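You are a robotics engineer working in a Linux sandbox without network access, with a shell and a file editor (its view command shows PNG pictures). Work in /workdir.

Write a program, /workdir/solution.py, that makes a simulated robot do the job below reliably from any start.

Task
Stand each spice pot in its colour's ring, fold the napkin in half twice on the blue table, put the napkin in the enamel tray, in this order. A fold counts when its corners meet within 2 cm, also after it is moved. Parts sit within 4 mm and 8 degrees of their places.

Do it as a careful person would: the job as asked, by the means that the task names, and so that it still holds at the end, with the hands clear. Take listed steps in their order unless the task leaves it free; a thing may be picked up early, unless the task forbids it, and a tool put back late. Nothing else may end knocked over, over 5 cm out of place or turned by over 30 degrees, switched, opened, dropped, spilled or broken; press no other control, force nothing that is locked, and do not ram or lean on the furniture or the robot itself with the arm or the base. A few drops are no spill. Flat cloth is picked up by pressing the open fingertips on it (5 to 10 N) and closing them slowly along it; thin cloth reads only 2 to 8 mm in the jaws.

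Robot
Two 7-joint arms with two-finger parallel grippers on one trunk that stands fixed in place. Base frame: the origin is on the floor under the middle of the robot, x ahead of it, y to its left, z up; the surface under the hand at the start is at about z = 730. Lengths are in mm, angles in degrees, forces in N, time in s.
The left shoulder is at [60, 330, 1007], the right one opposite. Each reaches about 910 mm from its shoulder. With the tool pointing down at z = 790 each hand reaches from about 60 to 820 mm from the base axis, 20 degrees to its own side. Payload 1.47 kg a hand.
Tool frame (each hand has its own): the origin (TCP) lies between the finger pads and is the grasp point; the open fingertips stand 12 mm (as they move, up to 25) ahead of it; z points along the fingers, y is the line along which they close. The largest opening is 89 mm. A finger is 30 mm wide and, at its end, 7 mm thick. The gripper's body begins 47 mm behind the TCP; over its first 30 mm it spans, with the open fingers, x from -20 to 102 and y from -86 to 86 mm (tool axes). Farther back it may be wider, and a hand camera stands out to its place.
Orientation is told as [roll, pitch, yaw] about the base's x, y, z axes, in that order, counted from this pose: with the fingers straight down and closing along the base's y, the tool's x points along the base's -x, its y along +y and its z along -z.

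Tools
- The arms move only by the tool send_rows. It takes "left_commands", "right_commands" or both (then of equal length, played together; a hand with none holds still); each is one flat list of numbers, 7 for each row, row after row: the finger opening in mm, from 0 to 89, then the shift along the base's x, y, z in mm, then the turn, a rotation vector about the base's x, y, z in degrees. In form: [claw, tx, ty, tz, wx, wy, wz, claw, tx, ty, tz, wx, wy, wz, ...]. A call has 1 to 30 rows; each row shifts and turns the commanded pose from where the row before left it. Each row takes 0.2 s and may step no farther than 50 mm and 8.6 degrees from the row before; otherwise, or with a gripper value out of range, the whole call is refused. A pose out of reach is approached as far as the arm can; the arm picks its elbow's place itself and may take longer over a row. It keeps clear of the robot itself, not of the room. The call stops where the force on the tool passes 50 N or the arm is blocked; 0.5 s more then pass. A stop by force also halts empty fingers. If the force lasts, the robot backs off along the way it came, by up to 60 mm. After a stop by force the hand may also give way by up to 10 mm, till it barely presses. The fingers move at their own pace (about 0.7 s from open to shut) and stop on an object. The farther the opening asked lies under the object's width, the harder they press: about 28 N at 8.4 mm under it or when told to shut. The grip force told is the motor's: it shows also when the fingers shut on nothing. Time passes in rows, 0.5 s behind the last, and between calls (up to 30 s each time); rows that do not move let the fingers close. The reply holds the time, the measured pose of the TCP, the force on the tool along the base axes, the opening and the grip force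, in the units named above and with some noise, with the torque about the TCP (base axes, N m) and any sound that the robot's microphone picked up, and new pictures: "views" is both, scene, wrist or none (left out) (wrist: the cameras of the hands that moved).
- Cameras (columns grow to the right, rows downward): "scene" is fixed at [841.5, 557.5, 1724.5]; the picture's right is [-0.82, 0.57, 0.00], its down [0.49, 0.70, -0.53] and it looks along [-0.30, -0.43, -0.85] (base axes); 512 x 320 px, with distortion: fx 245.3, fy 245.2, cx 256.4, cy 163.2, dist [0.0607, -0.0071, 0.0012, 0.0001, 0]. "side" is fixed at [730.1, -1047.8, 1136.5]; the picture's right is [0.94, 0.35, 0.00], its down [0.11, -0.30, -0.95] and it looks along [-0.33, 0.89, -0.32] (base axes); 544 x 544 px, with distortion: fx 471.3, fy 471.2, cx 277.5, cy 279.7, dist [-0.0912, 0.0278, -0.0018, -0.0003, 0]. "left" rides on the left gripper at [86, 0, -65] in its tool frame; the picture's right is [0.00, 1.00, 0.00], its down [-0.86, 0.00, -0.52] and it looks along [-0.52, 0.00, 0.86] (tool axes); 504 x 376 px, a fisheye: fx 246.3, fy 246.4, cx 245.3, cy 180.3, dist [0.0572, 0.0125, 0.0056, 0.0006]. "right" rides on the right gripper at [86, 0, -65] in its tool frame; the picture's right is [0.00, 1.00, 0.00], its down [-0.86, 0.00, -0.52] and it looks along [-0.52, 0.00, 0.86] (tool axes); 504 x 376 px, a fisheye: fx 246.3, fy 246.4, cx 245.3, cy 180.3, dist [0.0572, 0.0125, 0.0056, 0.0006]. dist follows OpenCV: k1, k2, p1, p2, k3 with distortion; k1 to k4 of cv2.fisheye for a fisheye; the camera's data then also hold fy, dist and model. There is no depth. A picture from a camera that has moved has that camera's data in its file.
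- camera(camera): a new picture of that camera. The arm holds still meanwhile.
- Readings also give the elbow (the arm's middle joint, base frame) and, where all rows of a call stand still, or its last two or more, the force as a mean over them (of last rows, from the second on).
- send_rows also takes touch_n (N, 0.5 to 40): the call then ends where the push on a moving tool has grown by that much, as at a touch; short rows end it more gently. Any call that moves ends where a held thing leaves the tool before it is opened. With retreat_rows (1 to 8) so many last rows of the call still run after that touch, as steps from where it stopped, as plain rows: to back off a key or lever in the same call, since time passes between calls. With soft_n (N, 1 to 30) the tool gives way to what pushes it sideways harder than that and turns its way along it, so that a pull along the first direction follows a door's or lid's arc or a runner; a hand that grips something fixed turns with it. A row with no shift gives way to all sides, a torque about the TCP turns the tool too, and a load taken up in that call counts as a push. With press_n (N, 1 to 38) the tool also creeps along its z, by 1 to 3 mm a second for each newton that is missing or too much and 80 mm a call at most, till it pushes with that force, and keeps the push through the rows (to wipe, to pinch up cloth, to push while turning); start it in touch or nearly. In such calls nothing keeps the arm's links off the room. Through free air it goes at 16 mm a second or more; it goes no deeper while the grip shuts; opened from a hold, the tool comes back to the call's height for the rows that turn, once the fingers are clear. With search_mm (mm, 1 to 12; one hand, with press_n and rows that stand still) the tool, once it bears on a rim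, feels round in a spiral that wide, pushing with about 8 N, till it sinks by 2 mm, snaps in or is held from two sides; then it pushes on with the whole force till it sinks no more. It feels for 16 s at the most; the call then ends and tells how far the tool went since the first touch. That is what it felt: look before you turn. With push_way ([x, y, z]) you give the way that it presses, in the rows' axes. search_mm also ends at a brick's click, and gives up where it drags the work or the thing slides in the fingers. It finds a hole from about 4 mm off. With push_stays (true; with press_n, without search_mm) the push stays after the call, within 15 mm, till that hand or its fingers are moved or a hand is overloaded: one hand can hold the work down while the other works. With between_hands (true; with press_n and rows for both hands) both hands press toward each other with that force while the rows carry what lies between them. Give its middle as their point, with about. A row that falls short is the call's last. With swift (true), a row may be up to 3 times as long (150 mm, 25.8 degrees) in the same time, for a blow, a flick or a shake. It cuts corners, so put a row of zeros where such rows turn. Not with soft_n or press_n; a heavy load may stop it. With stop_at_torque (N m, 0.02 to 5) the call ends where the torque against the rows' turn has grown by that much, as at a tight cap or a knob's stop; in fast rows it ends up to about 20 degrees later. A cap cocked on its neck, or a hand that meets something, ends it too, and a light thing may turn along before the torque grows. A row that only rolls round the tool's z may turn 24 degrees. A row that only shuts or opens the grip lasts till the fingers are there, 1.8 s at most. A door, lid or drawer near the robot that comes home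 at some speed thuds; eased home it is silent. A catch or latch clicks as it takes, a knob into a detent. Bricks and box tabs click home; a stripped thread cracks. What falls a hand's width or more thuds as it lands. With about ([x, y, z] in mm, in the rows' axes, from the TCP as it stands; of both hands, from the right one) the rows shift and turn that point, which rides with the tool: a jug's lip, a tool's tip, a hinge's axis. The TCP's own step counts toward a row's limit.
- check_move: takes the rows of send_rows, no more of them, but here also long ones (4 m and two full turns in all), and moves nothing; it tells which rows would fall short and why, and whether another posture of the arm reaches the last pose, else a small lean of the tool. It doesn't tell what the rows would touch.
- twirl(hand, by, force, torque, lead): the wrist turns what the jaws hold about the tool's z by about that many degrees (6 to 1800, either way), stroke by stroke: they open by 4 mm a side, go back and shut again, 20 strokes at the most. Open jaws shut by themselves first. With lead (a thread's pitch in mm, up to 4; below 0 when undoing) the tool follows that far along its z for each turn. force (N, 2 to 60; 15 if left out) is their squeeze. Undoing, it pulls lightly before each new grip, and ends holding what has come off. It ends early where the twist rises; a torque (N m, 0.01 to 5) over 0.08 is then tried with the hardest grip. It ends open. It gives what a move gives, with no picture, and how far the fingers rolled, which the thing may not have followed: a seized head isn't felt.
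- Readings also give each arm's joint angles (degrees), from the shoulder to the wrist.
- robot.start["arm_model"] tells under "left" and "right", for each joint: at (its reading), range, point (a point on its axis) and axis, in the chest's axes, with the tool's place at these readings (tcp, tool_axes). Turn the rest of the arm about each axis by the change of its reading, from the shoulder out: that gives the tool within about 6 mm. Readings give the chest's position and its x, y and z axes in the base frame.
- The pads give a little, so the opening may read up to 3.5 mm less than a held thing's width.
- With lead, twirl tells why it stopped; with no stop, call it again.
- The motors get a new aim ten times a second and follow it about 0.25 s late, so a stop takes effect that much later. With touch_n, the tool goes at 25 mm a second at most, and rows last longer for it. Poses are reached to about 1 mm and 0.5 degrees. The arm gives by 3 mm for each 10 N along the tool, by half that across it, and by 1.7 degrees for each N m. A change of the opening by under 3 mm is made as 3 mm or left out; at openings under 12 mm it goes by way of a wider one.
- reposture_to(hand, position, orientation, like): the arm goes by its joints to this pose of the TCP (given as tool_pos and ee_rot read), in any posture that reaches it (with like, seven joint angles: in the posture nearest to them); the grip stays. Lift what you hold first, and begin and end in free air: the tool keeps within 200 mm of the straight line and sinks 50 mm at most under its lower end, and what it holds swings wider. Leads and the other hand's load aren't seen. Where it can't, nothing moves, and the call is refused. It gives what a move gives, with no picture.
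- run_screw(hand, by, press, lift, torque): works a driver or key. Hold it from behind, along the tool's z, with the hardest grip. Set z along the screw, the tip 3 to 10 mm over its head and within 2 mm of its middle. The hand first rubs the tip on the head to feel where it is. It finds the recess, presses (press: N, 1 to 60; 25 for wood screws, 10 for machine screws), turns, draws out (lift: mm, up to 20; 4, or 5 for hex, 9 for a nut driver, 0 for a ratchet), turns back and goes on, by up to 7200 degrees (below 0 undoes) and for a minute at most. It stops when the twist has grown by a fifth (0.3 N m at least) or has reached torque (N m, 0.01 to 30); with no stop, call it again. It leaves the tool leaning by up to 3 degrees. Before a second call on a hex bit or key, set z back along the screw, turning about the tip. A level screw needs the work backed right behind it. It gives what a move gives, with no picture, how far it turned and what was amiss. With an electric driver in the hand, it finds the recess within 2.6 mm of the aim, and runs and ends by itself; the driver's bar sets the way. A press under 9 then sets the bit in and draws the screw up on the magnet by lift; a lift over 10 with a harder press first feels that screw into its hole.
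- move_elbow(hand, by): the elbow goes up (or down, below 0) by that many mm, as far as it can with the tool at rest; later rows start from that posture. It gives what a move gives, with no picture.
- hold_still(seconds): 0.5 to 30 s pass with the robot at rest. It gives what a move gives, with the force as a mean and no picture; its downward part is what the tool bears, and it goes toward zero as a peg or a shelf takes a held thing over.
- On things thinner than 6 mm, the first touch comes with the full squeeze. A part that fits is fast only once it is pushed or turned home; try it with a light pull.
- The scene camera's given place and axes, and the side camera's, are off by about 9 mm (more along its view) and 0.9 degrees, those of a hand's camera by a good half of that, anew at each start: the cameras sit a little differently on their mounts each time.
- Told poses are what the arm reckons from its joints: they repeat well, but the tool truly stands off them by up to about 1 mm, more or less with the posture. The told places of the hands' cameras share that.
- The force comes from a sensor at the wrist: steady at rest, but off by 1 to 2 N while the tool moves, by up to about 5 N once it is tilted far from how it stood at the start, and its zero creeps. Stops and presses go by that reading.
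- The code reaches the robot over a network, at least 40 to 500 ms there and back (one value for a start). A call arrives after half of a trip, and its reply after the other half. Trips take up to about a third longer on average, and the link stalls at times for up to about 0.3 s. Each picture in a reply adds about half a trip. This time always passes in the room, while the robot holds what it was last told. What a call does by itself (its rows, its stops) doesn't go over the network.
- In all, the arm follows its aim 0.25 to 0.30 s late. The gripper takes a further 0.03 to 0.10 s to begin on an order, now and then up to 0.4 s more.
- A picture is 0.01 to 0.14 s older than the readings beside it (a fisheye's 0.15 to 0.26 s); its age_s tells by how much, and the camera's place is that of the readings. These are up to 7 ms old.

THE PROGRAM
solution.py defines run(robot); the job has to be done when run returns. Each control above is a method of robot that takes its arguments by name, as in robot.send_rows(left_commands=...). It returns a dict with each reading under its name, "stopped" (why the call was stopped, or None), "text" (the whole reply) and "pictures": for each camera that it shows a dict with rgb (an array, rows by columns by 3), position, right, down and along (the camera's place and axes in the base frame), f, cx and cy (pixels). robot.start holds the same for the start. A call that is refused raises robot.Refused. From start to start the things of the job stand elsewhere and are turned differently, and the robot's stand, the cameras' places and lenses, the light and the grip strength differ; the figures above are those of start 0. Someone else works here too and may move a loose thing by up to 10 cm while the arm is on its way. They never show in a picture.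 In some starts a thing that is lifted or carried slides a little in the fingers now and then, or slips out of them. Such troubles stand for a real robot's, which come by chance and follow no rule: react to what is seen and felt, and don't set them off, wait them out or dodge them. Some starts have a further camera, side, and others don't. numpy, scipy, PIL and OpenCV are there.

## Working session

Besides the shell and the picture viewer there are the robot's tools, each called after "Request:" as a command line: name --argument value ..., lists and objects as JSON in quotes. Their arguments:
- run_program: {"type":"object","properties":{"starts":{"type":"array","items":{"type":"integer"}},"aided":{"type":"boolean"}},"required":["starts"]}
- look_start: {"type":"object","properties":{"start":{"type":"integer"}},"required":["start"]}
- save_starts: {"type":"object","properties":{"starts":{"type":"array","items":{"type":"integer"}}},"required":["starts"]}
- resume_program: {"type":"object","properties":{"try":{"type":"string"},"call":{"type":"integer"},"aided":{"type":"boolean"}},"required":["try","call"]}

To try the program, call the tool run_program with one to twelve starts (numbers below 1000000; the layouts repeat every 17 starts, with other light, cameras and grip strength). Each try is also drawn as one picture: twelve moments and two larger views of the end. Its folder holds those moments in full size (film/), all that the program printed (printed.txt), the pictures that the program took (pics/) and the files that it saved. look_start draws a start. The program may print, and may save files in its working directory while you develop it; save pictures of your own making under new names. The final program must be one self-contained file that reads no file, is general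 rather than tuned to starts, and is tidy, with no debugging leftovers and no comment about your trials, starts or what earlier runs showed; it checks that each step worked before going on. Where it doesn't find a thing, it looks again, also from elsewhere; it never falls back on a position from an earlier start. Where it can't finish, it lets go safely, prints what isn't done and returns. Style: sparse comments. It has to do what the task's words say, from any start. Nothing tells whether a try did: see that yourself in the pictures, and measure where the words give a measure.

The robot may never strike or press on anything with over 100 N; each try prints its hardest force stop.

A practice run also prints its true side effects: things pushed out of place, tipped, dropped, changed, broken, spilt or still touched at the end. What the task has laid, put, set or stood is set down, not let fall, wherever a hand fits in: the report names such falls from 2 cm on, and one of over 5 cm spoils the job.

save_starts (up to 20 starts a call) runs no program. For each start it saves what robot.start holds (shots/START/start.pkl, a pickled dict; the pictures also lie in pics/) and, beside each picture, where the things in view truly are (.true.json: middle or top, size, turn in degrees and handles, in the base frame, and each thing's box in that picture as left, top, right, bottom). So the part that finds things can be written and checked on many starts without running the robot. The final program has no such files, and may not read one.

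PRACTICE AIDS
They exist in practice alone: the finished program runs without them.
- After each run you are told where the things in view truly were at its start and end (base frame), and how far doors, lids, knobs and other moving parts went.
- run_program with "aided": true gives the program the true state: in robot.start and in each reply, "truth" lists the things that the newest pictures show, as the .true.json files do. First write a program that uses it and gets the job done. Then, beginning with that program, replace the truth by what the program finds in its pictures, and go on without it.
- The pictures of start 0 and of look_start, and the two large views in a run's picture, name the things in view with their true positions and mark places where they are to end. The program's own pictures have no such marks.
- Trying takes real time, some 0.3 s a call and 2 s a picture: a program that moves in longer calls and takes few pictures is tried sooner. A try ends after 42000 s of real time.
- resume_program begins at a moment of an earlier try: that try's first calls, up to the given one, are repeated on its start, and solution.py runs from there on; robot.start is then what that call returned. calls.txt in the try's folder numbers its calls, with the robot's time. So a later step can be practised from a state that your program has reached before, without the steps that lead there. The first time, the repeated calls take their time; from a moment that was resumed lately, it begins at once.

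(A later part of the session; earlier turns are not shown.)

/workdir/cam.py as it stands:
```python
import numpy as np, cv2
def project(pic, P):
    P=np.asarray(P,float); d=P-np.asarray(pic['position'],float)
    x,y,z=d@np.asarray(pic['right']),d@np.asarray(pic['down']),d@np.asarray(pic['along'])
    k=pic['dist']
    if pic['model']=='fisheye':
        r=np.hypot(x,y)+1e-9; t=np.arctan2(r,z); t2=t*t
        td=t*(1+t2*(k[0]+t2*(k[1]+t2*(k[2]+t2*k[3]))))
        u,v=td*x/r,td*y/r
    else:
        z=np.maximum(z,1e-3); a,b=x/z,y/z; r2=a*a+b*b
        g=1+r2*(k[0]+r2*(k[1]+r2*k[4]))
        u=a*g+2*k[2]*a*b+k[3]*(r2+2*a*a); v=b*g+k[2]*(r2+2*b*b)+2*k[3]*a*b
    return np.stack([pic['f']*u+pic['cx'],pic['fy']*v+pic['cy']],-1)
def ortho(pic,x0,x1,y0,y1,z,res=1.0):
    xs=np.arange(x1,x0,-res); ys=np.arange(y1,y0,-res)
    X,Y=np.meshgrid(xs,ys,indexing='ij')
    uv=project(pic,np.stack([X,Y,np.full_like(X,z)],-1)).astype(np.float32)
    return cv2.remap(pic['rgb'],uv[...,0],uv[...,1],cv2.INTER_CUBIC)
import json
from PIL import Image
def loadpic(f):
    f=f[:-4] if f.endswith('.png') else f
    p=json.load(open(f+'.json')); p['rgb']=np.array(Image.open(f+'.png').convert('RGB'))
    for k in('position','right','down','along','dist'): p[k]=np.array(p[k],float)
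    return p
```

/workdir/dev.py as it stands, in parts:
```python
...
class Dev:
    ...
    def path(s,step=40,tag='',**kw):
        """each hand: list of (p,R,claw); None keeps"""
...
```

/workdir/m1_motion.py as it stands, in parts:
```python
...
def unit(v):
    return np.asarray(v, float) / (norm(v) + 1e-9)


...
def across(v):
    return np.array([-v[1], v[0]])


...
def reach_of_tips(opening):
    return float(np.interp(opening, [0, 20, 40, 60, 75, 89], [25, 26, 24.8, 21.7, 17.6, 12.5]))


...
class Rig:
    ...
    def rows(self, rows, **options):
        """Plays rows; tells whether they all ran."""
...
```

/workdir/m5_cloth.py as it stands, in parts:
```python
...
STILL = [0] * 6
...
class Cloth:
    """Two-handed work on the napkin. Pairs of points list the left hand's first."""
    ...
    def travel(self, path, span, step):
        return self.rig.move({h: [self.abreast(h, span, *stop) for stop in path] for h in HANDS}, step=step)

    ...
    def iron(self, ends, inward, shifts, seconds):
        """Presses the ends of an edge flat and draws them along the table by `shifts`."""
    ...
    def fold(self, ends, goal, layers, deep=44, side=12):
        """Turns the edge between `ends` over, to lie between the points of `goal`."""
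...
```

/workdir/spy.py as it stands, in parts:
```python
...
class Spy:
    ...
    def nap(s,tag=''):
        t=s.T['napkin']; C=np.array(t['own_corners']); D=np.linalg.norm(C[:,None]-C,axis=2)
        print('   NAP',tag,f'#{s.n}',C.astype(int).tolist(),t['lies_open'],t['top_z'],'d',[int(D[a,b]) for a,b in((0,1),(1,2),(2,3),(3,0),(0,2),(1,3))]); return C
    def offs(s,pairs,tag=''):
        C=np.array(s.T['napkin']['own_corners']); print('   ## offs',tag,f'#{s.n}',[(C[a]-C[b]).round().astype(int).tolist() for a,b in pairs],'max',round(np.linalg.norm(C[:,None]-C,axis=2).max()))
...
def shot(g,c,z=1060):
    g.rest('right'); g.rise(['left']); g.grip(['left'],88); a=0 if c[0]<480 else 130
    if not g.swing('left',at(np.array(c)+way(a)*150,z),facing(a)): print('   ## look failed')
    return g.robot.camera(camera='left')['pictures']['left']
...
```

```bash
cd /workdir && cat m5_cloth.py && cat spy.py && cat solution.py
```

```text
NAPKIN = 340
TRAY = 118
RIM = TABLE + 24
STILL = [0] * 6
ASTRAY = "a hand could not get over the napkin"


class Cloth:
    """Two-handed work on the napkin. Pairs of points list the left hand's first."""

    def __init__(self, rig):
        self.rig = rig

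    def holds(self):
        return all(0.8 < self.rig.gap(h) < 16 for h in HANDS)

    def span(self):
        return norm(self.fingertips("left") - self.fingertips("right"))

    def middle(self):
        return (self.fingertips("left") + self.fingertips("right")) / 2

    def fingertips(self, hand):
        return (self.rig.place(hand) + self.rig.axes(hand)[:, 2] * reach_of_tips(0))[:2]

    def hover(self, spots, angles, opening):
        """Both hands come to stand over their spots."""
        rig, z = self.rig, TABLE + 110
        rig.rise(HANDS)
        if any(norm(self.fingertips(h) - s) > 90 or abs(wrap(heading(rig.axes(h)[:, 0]) - a)) > 45
               for h, s, a in zip(HANDS, spots, angles)):
            if abs(wrap(angles[0])) < 45:
                self.line_up(spots, angles, z + 30)
            else:
                if norm(rig.place("right")[:2] - spots[0]) < 260:
                    rig.rest("right")
                for hand, spot, angle in zip(HANDS, spots, angles):
                    need(rig.swing(hand, *rig.reaching(hand, spot + [0, 30 * SIDE[hand]], z + 30, angle)[:2]), ASTRAY)
        need(rig.move({h: [rig.reaching(h, s, z, a, opening)] for h, s, a in zip(HANDS, spots, angles)}), ASTRAY)

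    def line_up(self, spots, angles, z):
        """One hand behind the other: the left elbow must stand outward to pass over the right wrist."""
        rig, shift = self.rig, [0, 50 - spots[0][1]]
        rig.rest("right")
        need(rig.swing("left", *tips([max(spots[0][0], 480), 80], z, angles[0])[:2], elbow=45), ASTRAY)
        need(rig.swing("right", *tips([spots[1][0], -70], z, angles[1])[:2], wrist=-100), ASTRAY)
        need(rig.move({h: [tips(s + shift, z, a, rig.claw[h])] for h, s, a in zip(HANDS, spots, angles)}), ASTRAY)

    def close(self, pose, opening, floor, force):
        """Presses the open fingertips down and shuts them slowly; pose(k, width) is hand k's pose."""
        rig = self.rig
        above = {h: [(pose(k, opening)[0] + UP * (floor + d), pose(k, opening)[1], opening) for d in (40, 3)]
                 for k, h in enumerate(HANDS)}
        need(rig.move(above), "the fingers could not be set on the napkin")
        rig.rows({h: [[opening, *STILL]] * 4 for h in HANDS}, press_n=force)
        widths = np.linspace(opening, 16, int(round((opening - 16) / 6)) + 1)
        rows = {h: [] for h in HANDS}
        for k, hand in enumerate(HANDS):
            for wide, narrow in zip(widths, widths[1:]):
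                (p, R, _), (q, Q, _) = pose(k, wide), pose(k, narrow)
                rows[hand].append([narrow, *(q - p), *Rotation.from_matrix(Q @ R.T).as_rotvec(degrees=True)])
            drift = (pose(k, 10)[0] - pose(k, 16)[0]) * [1, 1, 0]
            rows[hand] += [[0, *drift, 0, 0, 0]] * 2 + [[0, *STILL]] * 3
        rig.rows(rows, press_n=force)
        need(self.holds(), "a pinch caught no cloth")

    def pinch(self, spots, inward, opening=46, floor=TABLE + 1, lean=0, force=8):
        """Both fingers of each hand stand on the cloth and close along `inward`."""
        angles = [heading(across(n) * np.sign(across(n) @ (s - np.mean(spots, 0)))) for s, n in zip(spots, inward)]
        self.hover(spots, angles, opening)
        self.close(lambda k, width: tips(spots[k], width / 2 * np.sin(np.radians(lean)), angles[k], width,
                                         lean, heading(inward[k])), opening, floor, force)

    def scoop(self, ends, inward, layers, deep, side=12):
        """One finger pins the cloth `deep` inside its edge, the other brings the edge in from outside."""
        along = unit(ends[0] - ends[1])
        pins = [end - SIDE[h] * side * along + deep * inward for h, end in zip(HANDS, ends)]
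        angles, opening, step = [heading(along), heading(-along)], deep + 11, 0.45 + 0.6 * layers

        def pose(k, width):
            lean = np.degrees(np.arcsin(step / (max(width, 16) + 7)))
            return tips(pins[k] - inward * width / 2, step / 2, angles[k], width, lean, heading(inward))

        self.hover([p - inward * opening / 2 for p in pins], angles, opening)
        self.close(pose, opening, TABLE + 1, 9)

    def abreast(self, hand, span, middle, z, angle, opening=0):
        """A hand's pose, `angle` being the heading from the right hand to the left."""
        return self.rig.reaching(hand, middle + SIDE[hand] * span / 2 * way(angle), z, angle + 90 - 90 * SIDE[hand], opening)

    def travel(self, path, span, step):
        return self.rig.move({h: [self.abreast(h, span, *stop) for stop in path] for h in HANDS}, step=step)

    def carry(self, path, span, step=25):
        moved = self.travel(path, span, step)
        need(self.holds(), "the napkin slipped from the fingers")
        need(moved, "the hands were stopped while carrying the napkin")

    def tauten(self):
        apart = at(unit(self.fingertips("left") - self.fingertips("right")), 0) * 3
        count = int(np.clip((NAPKIN - self.span()) / 6, 1, 30))
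        self.rig.rows({h: [[0, *(SIDE[h] * apart), 0, 0, 0]] * count for h in HANDS}, touch_n=2)
        need(self.holds(), "the napkin slipped from the fingers")
        return self.span() - 3

    def lay(self, end, forward, length):
        """Hangs the held edge out taut and draws the cloth down along x, until the hands are low over `end`."""
        start, ahead = end - [forward * (length + 15), 0], np.array([forward, 0.0])
        self.carry([(start - 20 * ahead, TABLE + length + 26, 90)], self.span(), step=45)
        span = self.tauten()
        stops = [(-25, length + 4), (30, length - 24), (length - 25, 40), (length + 22, 30)]
        self.carry([(start + s * ahead, TABLE + z, 90) for s, z in stops], span, step=35)
        return span

    def drop_edge(self, end, forward, span):
        """Lets go of an edge that was laid down turned over."""
        rig = self.rig
        self.carry([(end + [15 * forward, 0], TABLE + 12, 90)], span)
        rig.grip(HANDS, 50)
        rig.move({h: [(rig.place(h) + [20 * forward, 0, 60],)] for h in HANDS})

    def smooth_edge(self, end, forward, span):
        """Lets go of an edge by undoing its pinches on the table."""
        rig = self.rig
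        self.carry([(end, TABLE + 2, 90)], span, step=10)
        rig.rows({h: [[0, *STILL]] * 3 for h in HANDS}, press_n=8)
        widths = [0, *range(12, 43, 6)]
        rig.rows({h: [[b, forward * (b - a) / 2, SIDE[h] * (b - a) / 6, reach_of_tips(b) - reach_of_tips(a), 0, 0, 0]
                      for a, b in zip(widths, widths[1:])] + [[widths[-1], *STILL]] for h in HANDS}, press_n=8)
        rig.rows({h: [[widths[-1], 0, 0, dz, 0, 0, 0] for dz in (10, 30, 30)] for h in HANDS})

    def iron(self, ends, inward, shifts, seconds):
        """Presses the ends of an edge flat and draws them along the table by `shifts`."""
        rig, along = self.rig, unit(ends[0] - ends[1])
        spots = [end - SIDE[h] * 14 * along + 21 * inward for h, end in zip(HANDS, ends)]
        angles = [heading(along), heading(-along)]
        self.hover(spots, angles, 24)
        need(rig.move({h: [tips(s, TABLE + z, a, 24) for z in (40, 6)] for h, s, a in zip(HANDS, spots, angles)}), ASTRAY)
        rig.rows({h: [[24, *STILL]] * 5 for h in HANDS}, press_n=12)
        rig.rows({h: [[24, *(shift / 6), 0, 0, 0, 0]] * 6 + [[24, *STILL]] * int(5 * seconds)
                  for h, shift in zip(HANDS, shifts)}, press_n=12)
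        rig.rows({h: [[24, 0, 0, dz, 0, 0, 0] for dz in (10, 40, 40)] for h in HANDS})

    def fold(self, ends, goal, layers, deep=44, side=12):
        """Turns the edge between `ends` over, to lie between the points of `goal`."""
        start, finish = np.mean(ends, 0), np.mean(goal, 0)
        held, along = unit(ends[0] - ends[1]), unit(goal[0] - goal[1])
        self.scoop(ends, across(held) * np.sign(across(held) @ (finish - start)), layers, deep, side)
        ahead, radius, span = unit(finish - start), norm(finish - start) / 2 - deep, self.span()
        first, last = heading(held), heading(held) + wrap(heading(along) - heading(held))
        arc = [((start + finish) / 2 + ahead * radius * s, TABLE + 1 + radius * z, first + (last - first) * (s + 1) / 2)
               for s, z in ((-0.95, 0.16), (-0.75, 0.43), (-0.3, 0.72), (0.25, 0.72), (0.65, 0.45))]
        self.carry(arc[:2], span)
        if layers == 1:
            span = self.tauten()
        ahead = across(along) * np.sign(across(along) @ ahead)
        landing = finish if layers == 1 else goal[1] + along * (side + span / 2)
        landing, low = landing - ahead * (deep - 14), TABLE + 3 + 3 * layers
        down = [(landing - ahead * s, low + z, last) for s, z in ((22, 24), (4, 10), (0, 0))]
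        self.carry(arc[2:] + down[:1], span)
        self.carry(down[1:], span, step=12)
        self.travel([(landing + ahead * width / 2, low, last, width) for width in (10, 20, 30)], span, 12)
        self.travel([(landing + ahead * (deep + 19), low + z, last, 30) for z in (0, 70)], span, 12)

    def drag_in(self, ends, inward, tray, deep=40):
        """Takes the folded napkin by its last crease and draws it over the rim, its corners trailing."""
        rig = self.rig
        self.scoop(ends, inward, 3.5, deep, side=14)
        start, span, ahead, first = self.middle(), self.span(), tray.toward(-inward), heading(ends[0] - ends[1])
        last = first + wrap(heading(ahead) - heading(-inward))
        self.carry([(start - inward * 10, TABLE + 15, first), (start - inward * 45, RIM + 18, first)]
                   + [(tray.centre + ahead * s, RIM + z, last) for s, z in ((-60, 18), (0, 11), (40, -4), (58, -12))],
                   span, step=12)
        rig.rows({h: [[width, *(ahead * 5), 0, 0, 0, 0] for width in (10, 20, 30)] + [[30, 0, 0, 25, 0, 0, 0]] * 3
                  for h in HANDS})

    def press(self, hand, spot, angle, floor, seconds):
        rig = self.rig
        rig.rise([hand])
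        need(rig.swing(hand, *tips(spot, TABLE + 110, angle)[:2]), "a hand could not get over the napkin")
        rig.move({hand: [tips(spot, floor + z, angle, 24) for z in (40, 6)]}, step=25)
        rig.rows({hand: [[24, *STILL]] * int(5 * seconds)}, press_n=18)
        rig.go(hand, rig.place(hand) + 80 * UP, step=25)


class Tray:
    """Its middle, and the heading from the wall that the left hand takes toward that middle."""

    def __init__(self, centre, angle):
        self.centre, self.angle = np.asarray(centre, float), angle

    def toward(self, direction):
        return way(heading(direction) - wrap(heading(direction) - self.angle, 90))

    def handle(self, z, opening=None):
        return at(self.centre - (TRAY - 1.5) * way(self.angle), z), facing(self.angle + 90), opening


def slide(rig, tray, path):
    """The left hand takes the tray by a wall and slides it through the poses of `path`."""
    z = RIM + 14
    rig.rise(["left"])
    need(rig.swing("left", *tray.handle(z + 110)[:2]), "the hand could not get over the tray")
    need(rig.move({"left": [tray.handle(z + 32, 24)]}) and rig.move({"left": [tray.handle(z)]}, touch_n=6),
         "the fingers did not get round the tray's wall")
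    rig.grip(["left"], 0)
    moved = 1.5 < rig.gap("left") < 9 and rig.move({"left": [p.handle(z + 0.5) for p in path]}, step=20)
    rig.grip(["left"], 24)
    rig.rise(["left"])
    need(moved, "the tray did not follow the hand")
import sys,time,glob,json,numpy as np
src=''.join(open(f).read()+'\n\n' for f in sorted(glob.glob('/workdir/m[0-9]_*.py')))
exec(compile(src,'lib','exec'))
np.set_printoptions(precision=1,suppress=True,linewidth=200)
class Spy:
    def __init__(s,robot,path='log.txt'):
        s.r=robot; s.start=robot.start; s.Refused=robot.Refused; s.T={}; s.take(robot.start); sys.stdout=open(path,'w',buffering=1); s.n=0; s.t0=time.time(); s.k=0; s.watch=False
    def take(s,r):
        for t in r.get('truth',[]): s.T[t['name']]=t
    def __getattr__(s,name):
        f=getattr(s.r,name)
        def call(**kw):
            t=time.time(); s.n+=1
            if s.watch and name=='send_rows': kw['views']='scene'
            try: r=f(**kw)
            except s.Refused as e: print(s.n,name,'REFUSED',str(e)[:200]); raise
            s.take(r)
            if r.get('pictures') and s.T and kw.get('views')!='scene':
                s.k+=1; import pickle; pickle.dump({'pics':r['pictures'],'truth':dict(s.T),'n':s.n},open(f'shot{s.k:03d}.pkl','wb'))
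            if 'left_tool_pos' in r:
                hs=[h for h in('left','right') if h+'_commands' in kw or kw.get('hand')==h]
                o=' '.join(f'{k}={v}' for k,v in kw.items() if k in('press_n','touch_n','search_mm'))
                print(s.n,name[:4],o,f"{time.time()-t:.0f}s t{r['t']:.0f}",(r['stopped'] or '')[:60],*[f"|{h[0]} {np.round(r[h+'_tool_pos']).astype(int)} y{r[h+'_ee_rot'][2]:.0f} F{np.round(r[h+'_contact_force']).astype(int)} gap{r[h+'_finger_gap']} g{r[h+'_gripper_force']:.0f}"+(f" q{np.round(r[h+'_joint angles']).astype(int)} e{r[h+'_elbow'][1]:.0f}" if name!='send_rows' else '') for h in hs])
                for l in r['text'].split('\n'):
                    if not l.startswith(('stopped in','t:','left_','right_','chest','left joints','right joints')): print('     >',l[:200])
                if s.watch and name=='send_rows': print('      W',np.array(s.T['napkin']['own_corners']).astype(int).tolist())
            else: print(s.n,name,kw)
            return r
        return call
    def nap(s,tag=''):
        t=s.T['napkin']; C=np.array(t['own_corners']); D=np.linalg.norm(C[:,None]-C,axis=2)
        print('   NAP',tag,f'#{s.n}',C.astype(int).tolist(),t['lies_open'],t['top_z'],'d',[int(D[a,b]) for a,b in((0,1),(1,2),(2,3),(3,0),(0,2),(1,3))]); return C
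    def offs(s,pairs,tag=''):
        C=np.array(s.T['napkin']['own_corners']); print('   ## offs',tag,f'#{s.n}',[(C[a]-C[b]).round().astype(int).tolist() for a,b in pairs],'max',round(np.linalg.norm(C[:,None]-C,axis=2).max()))
def variant(vs):
    k=int(open('/workdir/q.txt').read()); open('/workdir/q.txt','w').write(str(k+1)); v=vs[k%len(vs)]; print('   ## variant',v); return v
def shot(g,c,z=1060):
    g.rest('right'); g.rise(['left']); g.grip(['left'],88); a=0 if c[0]<480 else 130
    if not g.swing('left',at(np.array(c)+way(a)*150,z),facing(a)): print('   ## look failed')
    return g.robot.camera(camera='left')['pictures']['left']
def ttray(S):
    t=S.T['linen tray']; return Tray(t['top'][:2],t['yaw']-360*(t['yaw']>90))
import sys; sys.path.insert(0,'/workdir')
from spy import *
def run(robot):
    S=Spy(robot); g=Rig(S); cl=Cloth(g); t=S.T['blue table']['top']; xn,cy=t[0]-430,t[1]; sy=S.T['spice stand']['centre'][1]
    near=max(250,xn+25); home=ttray(S); pick=Tray([xn+140,min(385,cy+515)],-180)
    yc=max(sy+77+45+170,min(35,cy+155)); print('   ## plan',xn,cy,near,yc,pick.centre)
    def see(tag,c): shot(g,c); return S.nap(tag)[:,:2]
    see('home',home.centre)
    mid=Tray([max((home.centre[0]+pick.centre[0])/2,xn+180),min((home.centre[1]+pick.centre[1])/2,cy+470)],(home.angle-180)/2-10)
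    slide(g,home,[mid,pick]); C=see('pick',pick.centre); T=ttray(S); c=T.centre; u=way(T.angle); v=across(u)
    cl.pinch([c+77*u+max((C[1]-c)@v+14,-92)*v,c+77*u+min((C[2]-c)@v-14,92)*v],[-u,-u],42,735,lean=3,force=9)
    m=cl.middle(); w=cl.span(); y1=min(yc,c[1]-118-175); y1=max(y1,sy+77+200)
    cl.carry([(m,815,90)],w,45); cl.carry([(m+[20,-40],980,90),(m+[30,-140],1060,90)],w+50,45)
    end=np.array([near+315,y1]); w=cl.lay(end,1,300); cl.drop_edge(end,1,w); C=see('cycle1',[near+170,yc])
    if c[1]<yc+170+118+30:
        park=Tray([c[0],yc+170+118+35],-180); slide(g,T,[park]); C=see('parked',[near+170,yc]); T=ttray(S)
    for k,(i,j) in enumerate([(0,3),(1,2),(0,3)]):
        a,b=(2*i-j)%4,(2*j-i)%4; n=across(unit(C[i]-C[j])); n=n*np.sign(n@(C[a]-C[i])); inn=[unit(unit(C[a]-C[i])+n),unit(unit(C[b]-C[j])+n)]
        sp=[p+across(m)*np.sign(across(m)@(q-p))*10+m*31 for p,q,m in((C[i],C[j],inn[0]),(C[j],C[i],inn[1]))]
        cl.pinch(sp,inn); d=-1 if n[0]>0 else 1; phi=heading(sp[0]-sp[1]); m=cl.middle(); w=cl.span()-10
        end=np.array([near+(53 if d<0 else 300),yc]); cl.carry([(m,780,phi),((m+end-[d*309,0])/2,930,(phi+90)/2)],w,45)
        w=cl.lay(end,d,294); cl.smooth_edge(end,d,w); C=see(f'cycle{k+2}',[near+170,yc])
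        if S.T['napkin']['lies_open']>=.96 and min(norm(C[q]-C[q-1]) for q in range(4))>315: break
    e=unit(C[0]-C[3]); S.watch=True; cl.iron([C[1],C[2]],across(e),[e*((C[0]-C[1])@e+2),e*((C[3]-C[2])@e-2)],2); C=S.nap('ironed')[:,:2]
    cl.fold([C[1],C[2]],[C[0],C[3]],1); S.watch=False; C=see('fold1',[near+85,yc]); S.offs([(1,0),(2,3)],'fold1')
    e=across(unit(C[3]-C[0])); a=(C[0]+C[1])/2; S.watch=True; cl.iron([a+e*166,a],-across(e),[e*0,e*0],2); C=S.nap('ironed')[:,:2]
    e=across(unit(C[3]-C[0])); a=(C[0]+C[1])/2; a[1]=min(C[0,1],C[1,1])+3; b=(C[2]+C[3])/2-[0,5]
    cl.fold([a+e*166,a],[b+e*166,b],2); S.watch=False; M=(a+b)/2; C=see('fold2',M+[85,-85]); P=[(0,3),(1,3),(2,3)]; S.offs(P,'fold2')
    n=-across(e); dock=Tray(M+e*85-n*(118+28),heading(e)-180); slide(g,T,[dock]); C=see('docked',M+[85,30]); S.offs(P,'docked'); T=ttray(S)
    S.watch=True; cl.drag_in([M+e*168,M],n,T); S.watch=False; C=see('in',T.centre); S.offs(P,'in')
    cl.press('left',C.mean(0)+e*10-n*20,heading(e),736,5); C=see('pressed',T.centre); S.offs(P,'pressed')
    slide(g,ttray(S),[mid,home]); C=see('home',home.centre); S.offs(P,'home')
```

```bash
cd /workdir && cp solution.py full_aided.py && python3 - <<'E'
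s=open('m5_cloth.py').read()
old=s[s.index("        self.travel([(landing + ahead * width / 2, low, last, width) for width in (10, 20, 30)], span, 12)"):s.index("    def drag_in")]
new='''        self.stroke_out(landing, ahead, span, last, low)

    def stroke_out(self, landing, ahead, span, angle, low, back=34, wide=78, force=8):
        """Lets go of a turned edge; one finger then pins the cloth while the other strokes the edge out."""
        rig = self.rig
        self.travel([(landing + ahead * width / 2, low, angle, width) for width in (12, 24)], span, 12)
        self.travel([(landing + ahead * s, low + z, angle, 24) for s, z in ((12, 36), (-back, 36), (-back, 0))], span, 20)
        rig.rows({h: [[24, *STILL]] * 4 for h in HANDS}, press_n=force)
        widths = np.arange(24, wide + 1, 6)
        rig.rows({h: [[b, *(ahead * (b - a) / 2), reach_of_tips(b) - reach_of_tips(a), 0, 0, 0]
                      for a, b in zip(widths, widths[1:])] + [[wide, *STILL]] * 10 for h in HANDS}, press_n=force)
        rig.rows({h: [[wide, 0, 0, dz, 0, 0, 0] for dz in (10, 30, 40)] for h in HANDS})

'''
s=s.replace(old,new)
s=s.replace("+ [[0, *STILL]] * 3\n        rig.rows(rows, press_n=force)","+ [[0, *STILL]] * 6\n        rig.rows(rows, press_n=force)")
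open('m5_cloth.py','w').write(s)
E
cat > solution.py <<'E'
import sys; sys.path.insert(0,'/workdir')
from spy import *
def run(robot):
    S=Spy(robot); g=Rig(S); cl=Cloth(g)
    def see(tag,c): shot(g,c); return S.nap(tag)[:,:2]
    S.camera(camera='scene'); C=S.nap('ironed')[:,:2]; S.watch=True
    cl.fold([C[1],C[2]],[C[0],C[3]],1); S.watch=False; C=see('fold1',(C[0]+C[3])/2+[85,0]); S.offs([(1,0),(2,3)],'fold1')
    e=across(unit(C[3]-C[0])); a=(C[0]+C[1])/2; S.watch=True; cl.iron([a+e*166,a],-across(e),[e*0,e*0],2); C=S.nap('ironed')[:,:2]
    e=across(unit(C[3]-C[0])); a=(C[0]+C[1])/2; a[1]=min(C[0,1],C[1,1])+3; b=(C[2]+C[3])/2-[0,5]
    cl.fold([a+e*166,a],[b+e*166,b],2); S.watch=False; M=(a+b)/2; C=see('fold2',M+[85,-85]); P=[(0,3),(1,3),(2,3)]; S.offs(P,'fold2')
E
cat last.sh oo.sh vv.py; grep -n "NAP" runs/070_start4/log.txt
```

```text
ls -d /workdir/runs/* | tail -1
n=$(./last.sh | sed 's/_start.*//'); for d in ${n}_start*; do echo "== ${d##*/}"; grep -E "${1:-NAP (hang|free)|span|gaps|>|REF|Error|##}" $d/log.txt | cut -c1-170; done
import glob,sys,subprocess
from cam import *; from mont import mont
d=subprocess.check_output('./last.sh',shell=True).decode().strip().split('_start')[0]
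n=int(sys.argv[1]); half=float(sys.argv[2]) if len(sys.argv)>2 else 230; px=int(sys.argv[3]) if len(sys.argv)>3 else 400
from lat import cloth_mask, top_view
ims=[]
for r in sorted(glob.glob(d+'_start*')):
    fs=sorted(glob.glob(r+'/pics/*left.png')+glob.glob(r+'/pics/*right.png'),key=lambda f:int(f.split('/')[-1].split('_')[0]))
    fs=[f for f in fs if not f.split('/')[-1].startswith('000')][-n:]
    for f in fs:
        p=loadpic(f)
        try:
            m,_=cloth_mask(top_view(p,150,850,-350,650,731,1.0)); q=np.argwhere(m); c=(q.min(0)+q.max(0))/2+[150,-350]
        except Exception: c=[450,50]
        im=ortho(p,c[0]-half,c[0]+half,c[1]-half,c[1]+half,731,2*half/px); cv2.putText(im,r.split('/')[-1]+' '+f.split('/')[-1][:-4],(5,15),0,0.5,(255,255,0),1); ims.append(im)
mont(ims,'v/m.png',min(len(ims),int(sys.argv[4]) if len(sys.argv)>4 else 4))
6:   NAP home #4 [[404, 459, 735], [394, 251, 735], [563, 262, 735], [578, 482, 735]] 0.39 786.0 d [208, 169, 220, 175, 253, 295]
17:   NAP pick #14 [[465, 481, 735], [236, 497, 735], [237, 300, 735], [450, 274, 735]] 0.44 784.0 d [229, 197, 214, 207, 291, 309]
38:   NAP cycle1 #34 [[328, 257, 731], [554, 215, 736], [571, -38, 731], [313, -68, 731]] 0.8 753.0 d [229, 253, 259, 325, 382, 371]
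49:   NAP parked #44 [[328, 257, 731], [554, 215, 736], [571, -38, 731], [313, -68, 731]] 0.8 753.0 d [229, 253, 259, 325, 382, 371]
70:   NAP cycle2 #64 [[238, 272, 731], [574, 264, 731], [578, -51, 745], [248, -64, 731]] 0.99 745.0 d [336, 315, 330, 336, 469, 462]
83:   NAP ironed #71 [[239, 274, 731], [579, 276, 731], [586, -55, 745], [251, -60, 731]] 1.0 745.0 d [340, 331, 335, 334, 478, 469]
112:   NAP fold1 #88 [[240, 276, 731], [247, 261, 751], [205, -43, 731], [250, -57, 732]] 0.53 751.0 d [25, 307, 47, 333, 320, 318]
128:   NAP ironed #96 [[240, 276, 731], [249, 266, 739], [207, -43, 731], [250, -57, 732]] 0.53 749.0 d [15, 311, 45, 333, 320, 323]
156:   NAP fold2 #113 [[219, -16, 755], [227, -72, 732], [205, -49, 731], [256, -66, 732]] 0.29 755.0 d [61, 31, 53, 66, 43, 29]
168:   NAP docked #123 [[219, -16, 755], [227, -72, 732], [205, -49, 731], [256, -66, 732]] 0.29 755.0 d [61, 31, 53, 66, 43, 29]
```

Request:
resume_program --try "070_start4" --call 71 --aided true

```text
start 4: the program ran to its end; ended at 277 s after 49 calls; force stops 0; side effects: none; picture: runs/071_start4/film.png
truly, at the start (base frame, mm): spice stand middle [520.0, -180.0, 743.0], turned -102.0 degrees; salt pot middle [390.0, -400.0, 758.0], turned -60.0 degrees; pepper pot middle [666.0, -608.0, 758.0], turned 136.0 degrees; chilli pot middle [706.0, -662.0, 758.0], turned -178.0 degrees; turmeric pot middle [277.0, -411.0, 758.0], turned 178.0 degrees; coriander pot middle [477.0, -438.0, 758.0], turned -130.0 degrees; cumin pot middle [597.0, -519.0, 758.0], turned 158.0 degrees; ginger pot middle [571.0, -632.0, 758.0], turned -41.0 degrees; cloves pot middle [288.0, -592.0, 758.0], turned 51.0 degrees; napkin middle [491.0, 373.0, 749.0], its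 own corners [[404.0, 459.0, 735.0], [394.0, 251.0, 735.0], [563.0, 262.0, 735.0], [578.0, 482.0, 735.0]], 39% lying open; blue table top [640.0, -55.0, 730.0], turned -90.0 degrees; linen tray top [493.0, 372.0, 734.0], turned -86.0 degrees; yellow t-shirt middle [730.0, -47.0, 763.0], its own corners (two of the hem, then the upper outer ends) [[677.0, -126.0, 732.0], [657.0, 49.0, 735.0], [725.0, 20.0, 731.0], [733.0, -69.0, 731.0]], the middle of its top edge [747.0, 17.0, 732.0], 18% lying open; folded teal t-shirt middle [778.0, -362.0, 761.0], turned -89.0 degrees; folded teal t-shirt middle [789.0, -369.0, 740.0], turned -91.0 degrees; enamel tray middle [493.0, 372.0, 742.0], turned -86.0 degrees
truly, at the end (base frame, mm): spice stand middle [520.0, -180.0, 743.0], turned -102.0 degrees; salt pot middle [390.0, -400.0, 758.0], turned -60.0 degrees; pepper pot middle [666.0, -608.0, 758.0], turned 136.0 degrees; chilli pot middle [706.0, -662.0, 758.0], turned -178.0 degrees; turmeric pot middle [277.0, -411.0, 758.0], turned 178.0 degrees; coriander pot middle [477.0, -438.0, 758.0], turned -130.0 degrees; cumin pot middle [597.0, -519.0, 758.0], turned 158.0 degrees; ginger pot middle [571.0, -632.0, 758.0], turned -41.0 degrees; cloves pot middle [288.0, -592.0, 758.0], turned 51.0 degrees; napkin middle [333.0, 5.0, 734.0], its own corners [[249.0, -75.0, 740.0], [258.0, -76.0, 739.0], [247.0, -68.0, 731.0], [253.0, -60.0, 731.0]], 25% lying open; blue table top [640.0, -55.0, 730.0], turned -90.0 degrees; linen tray top [351.0, 437.0, 734.0], turned 180.0 degrees; yellow t-shirt middle [730.0, -47.0, 763.0], its own corners (two of the hem, then the upper outer ends) [[677.0, -126.0, 732.0], [657.0, 49.0, 735.0], [725.0, 20.0, 731.0], [733.0, -69.0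, 731.0]], the middle of its top edge [747.0, 17.0, 732.0], 18% lying open
truly, parts that move: door lever turns from 0 (shut) to 40 (open) degrees: -0 at the start, -0 to -0 on the way, -0 at the end
```

```bash
cd /workdir && cut -c1-220 runs/071_start4/log.txt; python3 vv.py 2 230 500 2
```

```text
1 camera {'camera': 'scene'}
   NAP ironed #1 [[239, 274, 731], [579, 276, 731], [587, -56, 745], [251, -60, 731]] 1.0 745.0 d [340, 332, 336, 334, 479, 469]
2 send  1s t169  |l [552 269 880] y-89 F[0 0 0] gap24.1 g0 |r [557 -43 880] y91 F[0 0 0] gap24.1 g0
      W [[239, 274, 731], [579, 276, 731], [587, -56, 745], [251, -60, 731]]
3 send  2s t171  |l [563 264 862] y-89 F[0 0 0] gap54.9 g0 |r [570 -45 862] y91 F[0 0 0] gap54.9 g0
      W [[239, 274, 731], [579, 276, 731], [587, -56, 745], [251, -60, 731]]
4 send  2s t173  |l [563 264 757] y-89 F[0 0 0] gap54.9 g0 |r [571 -44 758] y91 F[0 0 0] gap54.9 g0
      W [[239, 274, 731], [579, 276, 731], [587, -56, 745], [251, -60, 731]]
5 send press_n=9 5s t174  |l [564 264 752] y-89 F[-2  0 10] gap56.0 g3 |r [572 -44 752] y91 F[-2 -2 10] gap56.0 g2
      W [[239, 274, 731], [580, 275, 731], [587, -59, 740], [251, -60, 731]]
6 send press_n=9 16s t178  |l [542 263 756] y-88 F[ 1  1 10] gap6.7 g6 |r [549 -44 756] y91 F[2 0 9] gap8.7 g26
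      W [[244, 276, 731], [545, 271, 730], [553, -59, 742], [254, -60, 731]]
7 send  11s t181  |l [499 263 803] y-89 F[0 0 0] gap2.0 g26 |r [508 -45 804] y92 F[0 0 0] gap8.1 g25
      W [[244, 276, 731], [512, 253, 774], [512, -61, 791], [254, -60, 731]]
8 send touch_n=2 8s t183 stopped in row 5 (left hand): the force on the tool changed  |l [499 271 803] y-89 F[ 0 -2  0] gap2.0 g26 |r [508 -52 804] y92 F[0 1 0] gap8.1 g25
      W [[244, 276, 731], [511, 260, 774], [512, -67, 791], [255, -60, 732]]
9 send  12s t186  |l [291 269 785] y-88 F[0 0 0] gap2.0 g26 |r [303 -51 785] y92 F[0 0 0] gap8.1 g26
      W [[242, 276, 731], [303, 259, 757], [307, -66, 772], [255, -60, 731]]
10 send  7s t188  |l [269 268 761] y-88 F[0 0 0] gap2.0 g26 |r [281 -52 760] y92 F[0 0 0] gap8.1 g26
      W [[234, 276, 731], [281, 258, 733], [285, -67, 747], [256, -59, 732]]
11 send  6s t190  |l [257 268 761] y-88 F[0 0 0] gap23.5 g0 |r [269 -52 762] y92 F[0 0 0] gap24.4 g0
      W [[233, 276, 731], [279, 250, 737], [258, -65, 746], [256, -59, 731]]
12 send  6s t192  |l [304 269 762] y-88 F[0 0 0] gap23.5 g0 |r [314 -52 762] y92 F[0 0 0] gap24.4 g0
      W [[233, 276, 731], [258, 261, 753], [248, -65, 732], [256, -59, 731]]
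13 send press_n=8 6s t194  |l [305 268 757] y-88 F[-2  1 14] gap24.4 g2 |r [315 -50 757] y92 F[ 0 -1  7] gap24.4 g0
      W [[234, 276, 731], [262, 260, 753], [249, -64, 732], [257, -58, 731]]
14 send press_n=8 21s t199  |l [278 268 748] y-88 F[0 0 9] gap78.1 g4 |r [289 -50 746] y92 F[0 0 8] gap79.2 g4
      W [[229, 274, 730], [229, 262, 731], [254, -61, 731], [255, -57, 731]]
15 send  6s t201 stopped in row 3 (left hand): the held thing left the tool;  |l [276 268 816] y-88 F[0 0 0] gap76.4 g0 |r [287 -52 814] y92 F[0 0 0] gap77.6 g0
      W [[229, 275, 731], [232, 265, 732], [250, -63, 731], [253, -57, 731]]
16 send  1s t202  |r [287 -52 880] y92 F[0 0 0] gap77.6 g0
17 repo  2s t205  |r [ 330 -401 1000] y90 F[0 0 0] gap77.6 g0 q[-15 -40   0 146   0  74  75] e-291
18 send  1s t206  |l [276 268 881] y-88 F[0 0 0] gap76.4 g0
19 send  1s t208  |l [276 268 880] y-88 F[0 0 0] gap88.5 g0
20 repo  2s t210  |l [ 480  107 1060] y180 F[0 0 0] gap88.5 g0 q[ 24  -1   4 102   0  78  28] e307
21 camera {'camera': 'left'}
   NAP fold1 #21 [[229, 275, 731], [232, 265, 732], [250, -63, 731], [253, -57, 731]] 0.51 749.0 d [10, 328, 6, 332, 338, 322]
   ## offs fold1 #21 [[3, -10, 1], [-3, -6, 0]] max 339
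22 repo  1s t213  |l [479  80 894] y-176 F[0 0 0] gap88.5 g0 q[-11  11  44 120 -10  53  42] e313
23 repo  4s t218  |r [246 -70 895] y4 F[0 0 0] gap77.6 g0 q[  55  -24   -1  153   -1   51 -129] e-390
24 send  1s t219  |l [384  50 883] y-176 F[0 0 0] gap88.5 g0 |r [246  41 887] y4 F[0 0 0] gap77.6 g0
      W [[229, 275, 731], [232, 265, 732], [250, -63, 731], [253, -57, 731]]
25 send  3s t224  |l [383 260 866] y-176 F[0 0 0] gap24.4 g0 |r [246 250 866] y4 F[0 0 0] gap24.4 g0
      W [[229, 275, 731], [232, 265, 732], [250, -63, 731], [253, -57, 731]]
26 send  5s t226  |l [384 260 762] y-176 F[0 0 0] gap24.4 g0 |r [246 250 761] y4 F[0 0 0] gap24.4 g0
      W [[230, 275, 731], [232, 266, 732], [250, -63, 731], [253, -57, 731]]
27 send press_n=12 8s t228  |l [386 259 756] y-176 F[1 0 6] gap23.5 g0 |r [246 253 757] y4 F[-1 -3 13] gap24.9 g1
      W [[231, 278, 730], [232, 269, 731], [250, -63, 731], [253, -57, 731]]
28 send press_n=12 14s t233  |l [386 259 756] y-176 F[-1  0 11] gap24.4 g1 |r [246 253 757] y4 F[-1 -2 12] gap24.4 g1
      W [[231, 278, 730], [232, 269, 731], [250, -63, 731], [253, -57, 731]]
29 send  5s t235  |l [384 260 843] y-176 F[0 0 0] gap23.5 g0 |r [246 250 839] y4 F[0 0 0] gap24.4 g0
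      W [[230, 276, 731], [234, 267, 732], [250, -63, 731], [253, -57, 731]]
   NAP ironed #29 [[230, 276, 731], [234, 267, 732], [250, -63, 731], [253, -57, 731]] 0.51 748.0 d [9, 330, 6, 333, 339, 324]
30 send  1s t236  |l [384 260 880] y-176 F[ 0  0 -1] gap23.5 g0 |r [246 250 879] y4 F[0 0 0] gap24.4 g0
      W [[230, 276, 731], [234, 267, 732], [250, -63, 731], [253, -57, 731]]
31 send  2s t238  |l [386 264 862] y-176 F[0 0 0] gap54.3 g0 |r [246 254 863] y4 F[0 0 0] gap55.2 g0
      W [[230, 276, 731], [234, 267, 732], [250, -63, 731], [253, -57, 731]]
32 send  3s t240  |l [386 264 757] y-176 F[0 0 0] gap54.3 g0 |r [244 255 757] y4 F[0 0 0] gap55.2 g0
      W [[230, 276, 731], [234, 267, 732], [250, -63, 731], [253, -57, 731]]
33 send press_n=9 8s t242  |l [387 264 752] y-176 F[-4  2 13] gap56.0 g4 |r [245 257 752] y4 F[-2 -3 10] gap56.0 g2
      W [[231, 277, 731], [234, 267, 732], [250, -63, 731], [253, -57, 731]]
34 send press_n=9 24s t246  |l [390 240 756] y-176 F[-1  2  7] gap3.6 g26 |r [247 235 756] y4 F[-1  1  9] gap3.6 g8
      W [[235, 232, 732], [241, 235, 763], [249, -57, 731], [251, -51, 731]]
35 send  12s t247  |l [389 206 807] y-176 F[0 0 0] gap3.6 g26 |r [248 191 802] y4 F[0 0 0] gap2.8 g6
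      W [[236, 190, 778], [242, 191, 809], [249, -62, 731], [252, -56, 731]]
36 send  20s t251  |l [403  -2 788] y-176 F[0 0 0] gap3.6 g26 |r [260 -12 789] y4 F[0 0 0] gap2.8 g6
      W [[247, -13, 765], [254, -12, 796], [249, -64, 731], [253, -57, 731]]
37 send  11s t252  |l [404 -24 764] y-176 F[0 0 1] gap3.6 g26 |r [262 -35 763] y4 F[0 0 0] gap2.8 g6
      W [[249, -36, 739], [256, -35, 771], [246, -64, 731], [252, -56, 731]]
38 send  8s t254  |l [404 -37 765] y-176 F[0 0 0] gap23.5 g0 |r [263 -46 765] y4 F[0 0 0] gap23.5 g0
      W [[251, -49, 753], [258, -50, 752], [246, -64, 731], [252, -57, 731]]
39 send  8s t256  |l [401  10 764] y-176 F[0 0 0] gap23.5 g0 |r [258   0 764] y4 F[0 0 0] gap23.5 g0
      W [[251, -67, 746], [258, -72, 739], [246, -64, 731], [252, -57, 731]]
40 send press_n=8 9s t258  |l [401  10 757] y-176 F[0 1 4] gap23.5 g1 |r [259   2 758] y4 F[-2 -2 11] gap24.1 g1
      W [[250, -67, 746], [258, -71, 739], [246, -63, 731], [252, -56, 731]]
41 send press_n=8 30s t263  |l [404 -17 748] y-176 F[0 2 8] gap79.2 g3 |r [261 -24 749] y4 F[-1  1  8] gap76.4 g3
      W [[252, -75, 731], [258, -75, 730], [249, -65, 730], [254, -58, 730]]
42 send  9s t265 stopped in row 3 (right hand): the held thing left the tool; |l [403 -17 823] y-176 F[0 0 0] gap77.6 g0 |r [260 -27 824] y4 F[0 0 0] gap78.1 g0
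      W [[249, -75, 740], [258, -76, 739], [247, -68, 731], [253, -60, 731]]
43 send  1s t266  |r [260 -27 880] y4 F[0 0 0] gap78.1 g0
44 reposture_to REFUSED it found no way there; nothing moved
45 send  2s t270  |r [ 330 -401  999] y4 F[ 0 -1  0] gap78.1 g0
46 send  1s t271  |l [403 -17 880] y-176 F[0 0 0] gap77.6 g0
47 send  1s t272  |l [403 -17 880] y-176 F[0 0 0] gap87.6 g0
48 repo  2s t276  |l [ 477   18 1060] y-180 F[0 0 0] gap87.6 g0 q[37  8  0 92  0 80 37] e274
49 camera {'camera': 'left'}
   NAP fold2 #49 [[249, -75, 740], [258, -76, 739], [247, -68, 731], [253, -60, 731]] 0.25 759.0 d [9, 15, 10, 17, 11, 18]
   ## offs fold2 #49 [[-4, -15, 9], [5, -16, 8], [-6, -8, 0]] max 19
```

View /workdir/v/m.png

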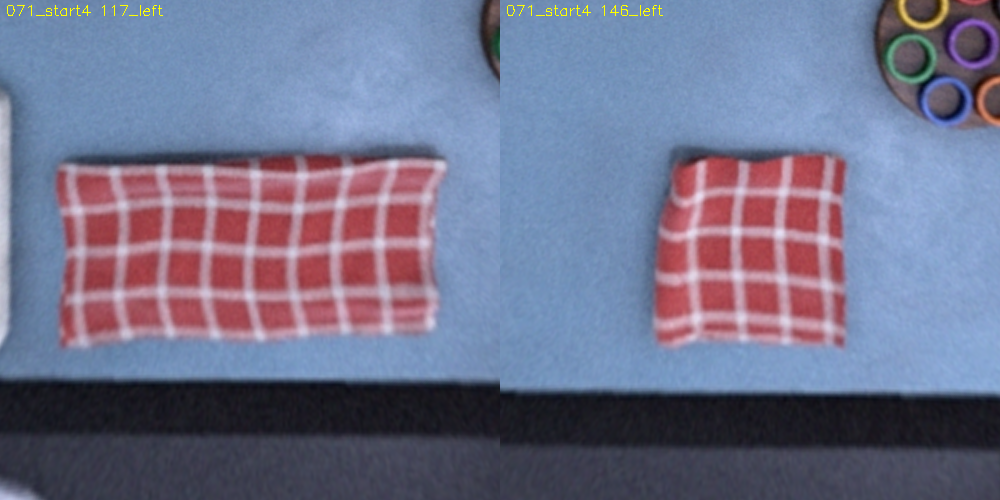

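Request:
resume_program --try "070_start12" --call 61 --aided true

```text
start 12: the program ran to its end; ended at 246 s after 48 calls; force stops 0; side effects: none; picture: runs/072_start12/film.png
truly, at the start (base frame, mm): spice stand middle [512.0, -254.0, 743.0], turned 102.0 degrees; salt pot middle [549.0, -406.0, 758.0], turned 82.0 degrees; pepper pot middle [543.0, -460.0, 758.0], turned 177.0 degrees; chilli pot middle [603.0, -410.0, 758.0], turned 174.0 degrees; turmeric pot middle [553.0, -550.0, 758.0], turned 121.0 degrees; coriander pot middle [692.0, -162.0, 758.0], turned -168.0 degrees; cumin pot middle [686.0, -345.0, 758.0], turned 179.0 degrees; ginger pot middle [694.0, -509.0, 758.0], turned 121.0 degrees; cloves pot middle [712.0, -441.0, 758.0], turned 38.0 degrees; napkin middle [657.0, 420.0, 749.0], its own corners [[624.0, 538.0, 735.0], [513.0, 362.0, 735.0], [665.0, 288.0, 735.0], [787.0, 473.0, 735.0]], 39% lying open; blue table top [740.0, 45.0, 730.0], turned -90.0 degrees; linen tray top [659.0, 418.0, 734.0], turned -116.0 degrees; inner sleeve middle [570.0, -665.0, 767.0], turned 0.0 degrees; flame spreader middle [555.0, -760.0, 743.0], turned 0.0 degrees; filler cap middle [580.0, -840.0, 740.0], turned 0.0 degrees; outer sleeve middle [680.0, -695.0, 764.0], turned 0.0 degrees
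truly, at the end (base frame, mm): spice stand middle [512.0, -254.0, 743.0], turned 102.0 degrees; salt pot middle [549.0, -406.0, 758.0], turned 82.0 degrees; pepper pot middle [543.0, -460.0, 758.0], turned 177.0 degrees; chilli pot middle [603.0, -410.0, 758.0], turned 174.0 degrees; turmeric pot middle [553.0, -550.0, 758.0], turned 121.0 degrees; coriander pot middle [692.0, -162.0, 758.0], turned -168.0 degrees; cumin pot middle [686.0, -345.0, 758.0], turned 179.0 degrees; ginger pot middle [694.0, -509.0, 758.0], turned 121.0 degrees; cloves pot middle [712.0, -441.0, 758.0], turned 38.0 degrees; napkin middle [413.0, -61.0, 734.0], its own corners [[332.0, -149.0, 736.0], [336.0, -151.0, 731.0], [327.0, -130.0, 731.0], [340.0, -129.0, 731.0]], 27% lying open; blue table top [740.0, 45.0, 730.0], turned -90.0 degrees; linen tray top [450.0, 389.0, 734.0], turned 179.0 degrees; yellow t-shirt middle [830.0, 53.0, 763.0], its own corners (two of the hem, then the upper outer ends) [[777.0, -26.0, 732.0], [757.0, 149.0, 735.0], [825.0, 120.0, 731.0], [833.0, 31.0, 731.0]], the middle of its top edge [847.0, 117.0, 732.0], 18% lying open; inner sleeve middle [570.0, -665.0, 767.0], turned 0.0 degrees
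```

Request:
resume_program --try "070_start2" --call 61 --aided true

```text
start 2: the program ran to its end; ended at 233 s after 48 calls; force stops 0; side effects: none; picture: runs/073_start2/film.png
truly, at the start (base frame, mm): spice stand middle [514.0, -298.0, 743.0], turned 176.0 degrees; salt pot middle [367.0, -503.0, 758.0], turned -76.0 degrees; pepper pot middle [532.0, -655.0, 758.0], turned 164.0 degrees; chilli pot middle [541.0, -731.0, 758.0], turned -15.0 degrees; turmeric pot middle [614.0, -700.0, 758.0], turned -127.0 degrees; coriander pot middle [454.0, -649.0, 758.0], turned 37.0 degrees; cumin pot middle [535.0, -518.0, 758.0], turned -99.0 degrees; ginger pot middle [603.0, -558.0, 758.0], turned 146.0 degrees; cloves pot middle [541.0, -454.0, 758.0], turned 142.0 degrees; napkin middle [522.0, 131.0, 749.0], its own corners [[462.0, 237.0, 735.0], [395.0, 40.0, 735.0], [561.0, 4.0, 735.0], [635.0, 212.0, 735.0]], 39% lying open; blue table top [640.0, -155.0, 730.0], turned -90.0 degrees; linen tray top [524.0, 129.0, 734.0], turned -102.0 degrees; enamel tray middle [524.0, 129.0, 742.0], turned -102.0 degrees; yellow t-shirt middle [730.0, -147.0, 763.0], its own corners (two of the hem, then the upper outer ends) [[677.0, -226.0, 732.0], [657.0, -51.0, 735.0], [725.0, -80.0, 731.0], [733.0, -169.0, 731.0]], the middle of its top edge [747.0, -83.0, 732.0], 18% lying open; folded teal t-shirt middle [778.0, -462.0, 761.0], turned -89.0 degrees; folded teal t-shirt middle [789.0, -469.0, 740.0], turned -91.0 degrees
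truly, at the end (base frame, mm): spice stand middle [514.0, -298.0, 743.0], turned 176.0 degrees; salt pot middle [367.0, -503.0, 758.0], turned -76.0 degrees; pepper pot middle [532.0, -655.0, 758.0], turned 164.0 degrees; chilli pot middle [541.0, -731.0, 758.0], turned -15.0 degrees; turmeric pot middle [614.0, -700.0, 758.0], turned -127.0 degrees; coriander pot middle [454.0, -649.0, 758.0], turned 37.0 degrees; cumin pot middle [535.0, -518.0, 758.0], turned -99.0 degrees; ginger pot middle [603.0, -558.0, 758.0], turned 146.0 degrees; cloves pot middle [541.0, -454.0, 758.0], turned 142.0 degrees; napkin middle [327.0, -74.0, 736.0], its own corners [[345.0, 17.0, 738.0], [248.0, -157.0, 749.0], [234.0, -151.0, 744.0], [268.0, -167.0, 731.0]], 28% lying open; blue table top [640.0, -155.0, 730.0], turned -90.0 degrees; linen tray top [350.0, 359.0, 734.0], turned -180.0 degrees; yellow t-shirt middle [730.0, -147.0, 763.0], its own corners (two of the hem, then the upper outer ends) [[677.0, -226.0, 732.0], [656.0, -51.0, 735.0], [725.0, -80.0, 731.0], [733.0, -169.0, 731.0]], the middle of its top edge [747.0, -83.0, 732.0], 18% lying open
```

Request:
resume_program --try "070_start7" --call 71 --aided true

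```text
start 7: the program crashed; ended at 161 s after 7 calls; force stops 0; side effects: napkin is still touched; picture: runs/074_start7/film.png
truly, at the start (base frame, mm): spice stand middle [459.0, -118.0, 743.0], turned -97.0 degrees; salt pot middle [438.0, -324.0, 758.0], turned 22.0 degrees; pepper pot middle [553.0, -307.0, 758.0], turned 10.0 degrees; chilli pot middle [723.0, -448.0, 758.0], turned 121.0 degrees; turmeric pot middle [671.0, -358.0, 758.0], turned -178.0 degrees; coriander pot middle [652.0, -162.0, 758.0], turned 10.0 degrees; cumin pot middle [539.0, -538.0, 758.0], turned -17.0 degrees; ginger pot middle [630.0, -477.0, 758.0], turned -89.0 degrees; cloves pot middle [334.0, -482.0, 758.0], turned 154.0 degrees; napkin middle [679.0, 401.0, 749.0], its own corners [[594.0, 489.0, 735.0], [580.0, 281.0, 735.0], [749.0, 288.0, 735.0], [768.0, 509.0, 735.0]], 39% lying open; blue table top [690.0, 45.0, 730.0], turned -90.0 degrees; linen tray top [682.0, 400.0, 734.0], turned -87.0 degrees
truly, at the end (base frame, mm): spice stand middle [459.0, -118.0, 743.0], turned -97.0 degrees; salt pot middle [438.0, -324.0, 758.0], turned 22.0 degrees; pepper pot middle [553.0, -307.0, 758.0], turned 10.0 degrees; chilli pot middle [723.0, -448.0, 758.0], turned 121.0 degrees; turmeric pot middle [671.0, -358.0, 758.0], turned -178.0 degrees; coriander pot middle [652.0, -162.0, 758.0], turned 10.0 degrees; cumin pot middle [539.0, -538.0, 758.0], turned -17.0 degrees; ginger pot middle [630.0, -477.0, 758.0], turned -89.0 degrees; cloves pot middle [334.0, -482.0, 758.0], turned 154.0 degrees; napkin middle [444.0, 167.0, 736.0], its own corners [[282.0, 350.0, 731.0], [613.0, 309.0, 732.0], [541.0, 14.0, 775.0], [283.0, 10.0,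 731.0]], 89% lying open; blue table top [690.0, 45.0, 730.0], turned -90.0 degrees; linen tray top [398.0, 492.0, 734.0], turned -179.0 degrees; enamel tray middle [398.0, 492.0, 742.0], turned -179.0 degrees; yellow t-shirt middle [780.0, 53.0, 763.0], its own corners (two of the hem, then the upper outer ends) [[727.0, -26.0, 732.0], [707.0, 149.0, 735.0], [775.0, 120.0, 731.0], [783.0, 31.0, 731.0]], the middle of its top edge [797.0, 117.0, 732.0], 18% lying open; folded teal t-shirt middle [828.0, -262.0, 761.0], turned -89.0 degrees; folded teal t-shirt middle [839.0, -269.0, 740.0], turned -91.0 degrees
Traceback (most recent call last):
  File "solution.py", line 7, in run
    cl.fold([C[1],C[2]],[C[0],C[3]],1); S.watch=False; C=see('fold1',(C[0]+C[3])/2+[85,0]); S.offs([(1,0),(2,3)],'fold1')
    ~~~~~~~^^^^^^^^^^^^^^^^^^^^^^^^^^^
  File "lib", line 356, in fold
  File "lib", line 299, in carry
  File "lib", line 69, in need
spy.Trouble: the napkin slipped from the fingers
```

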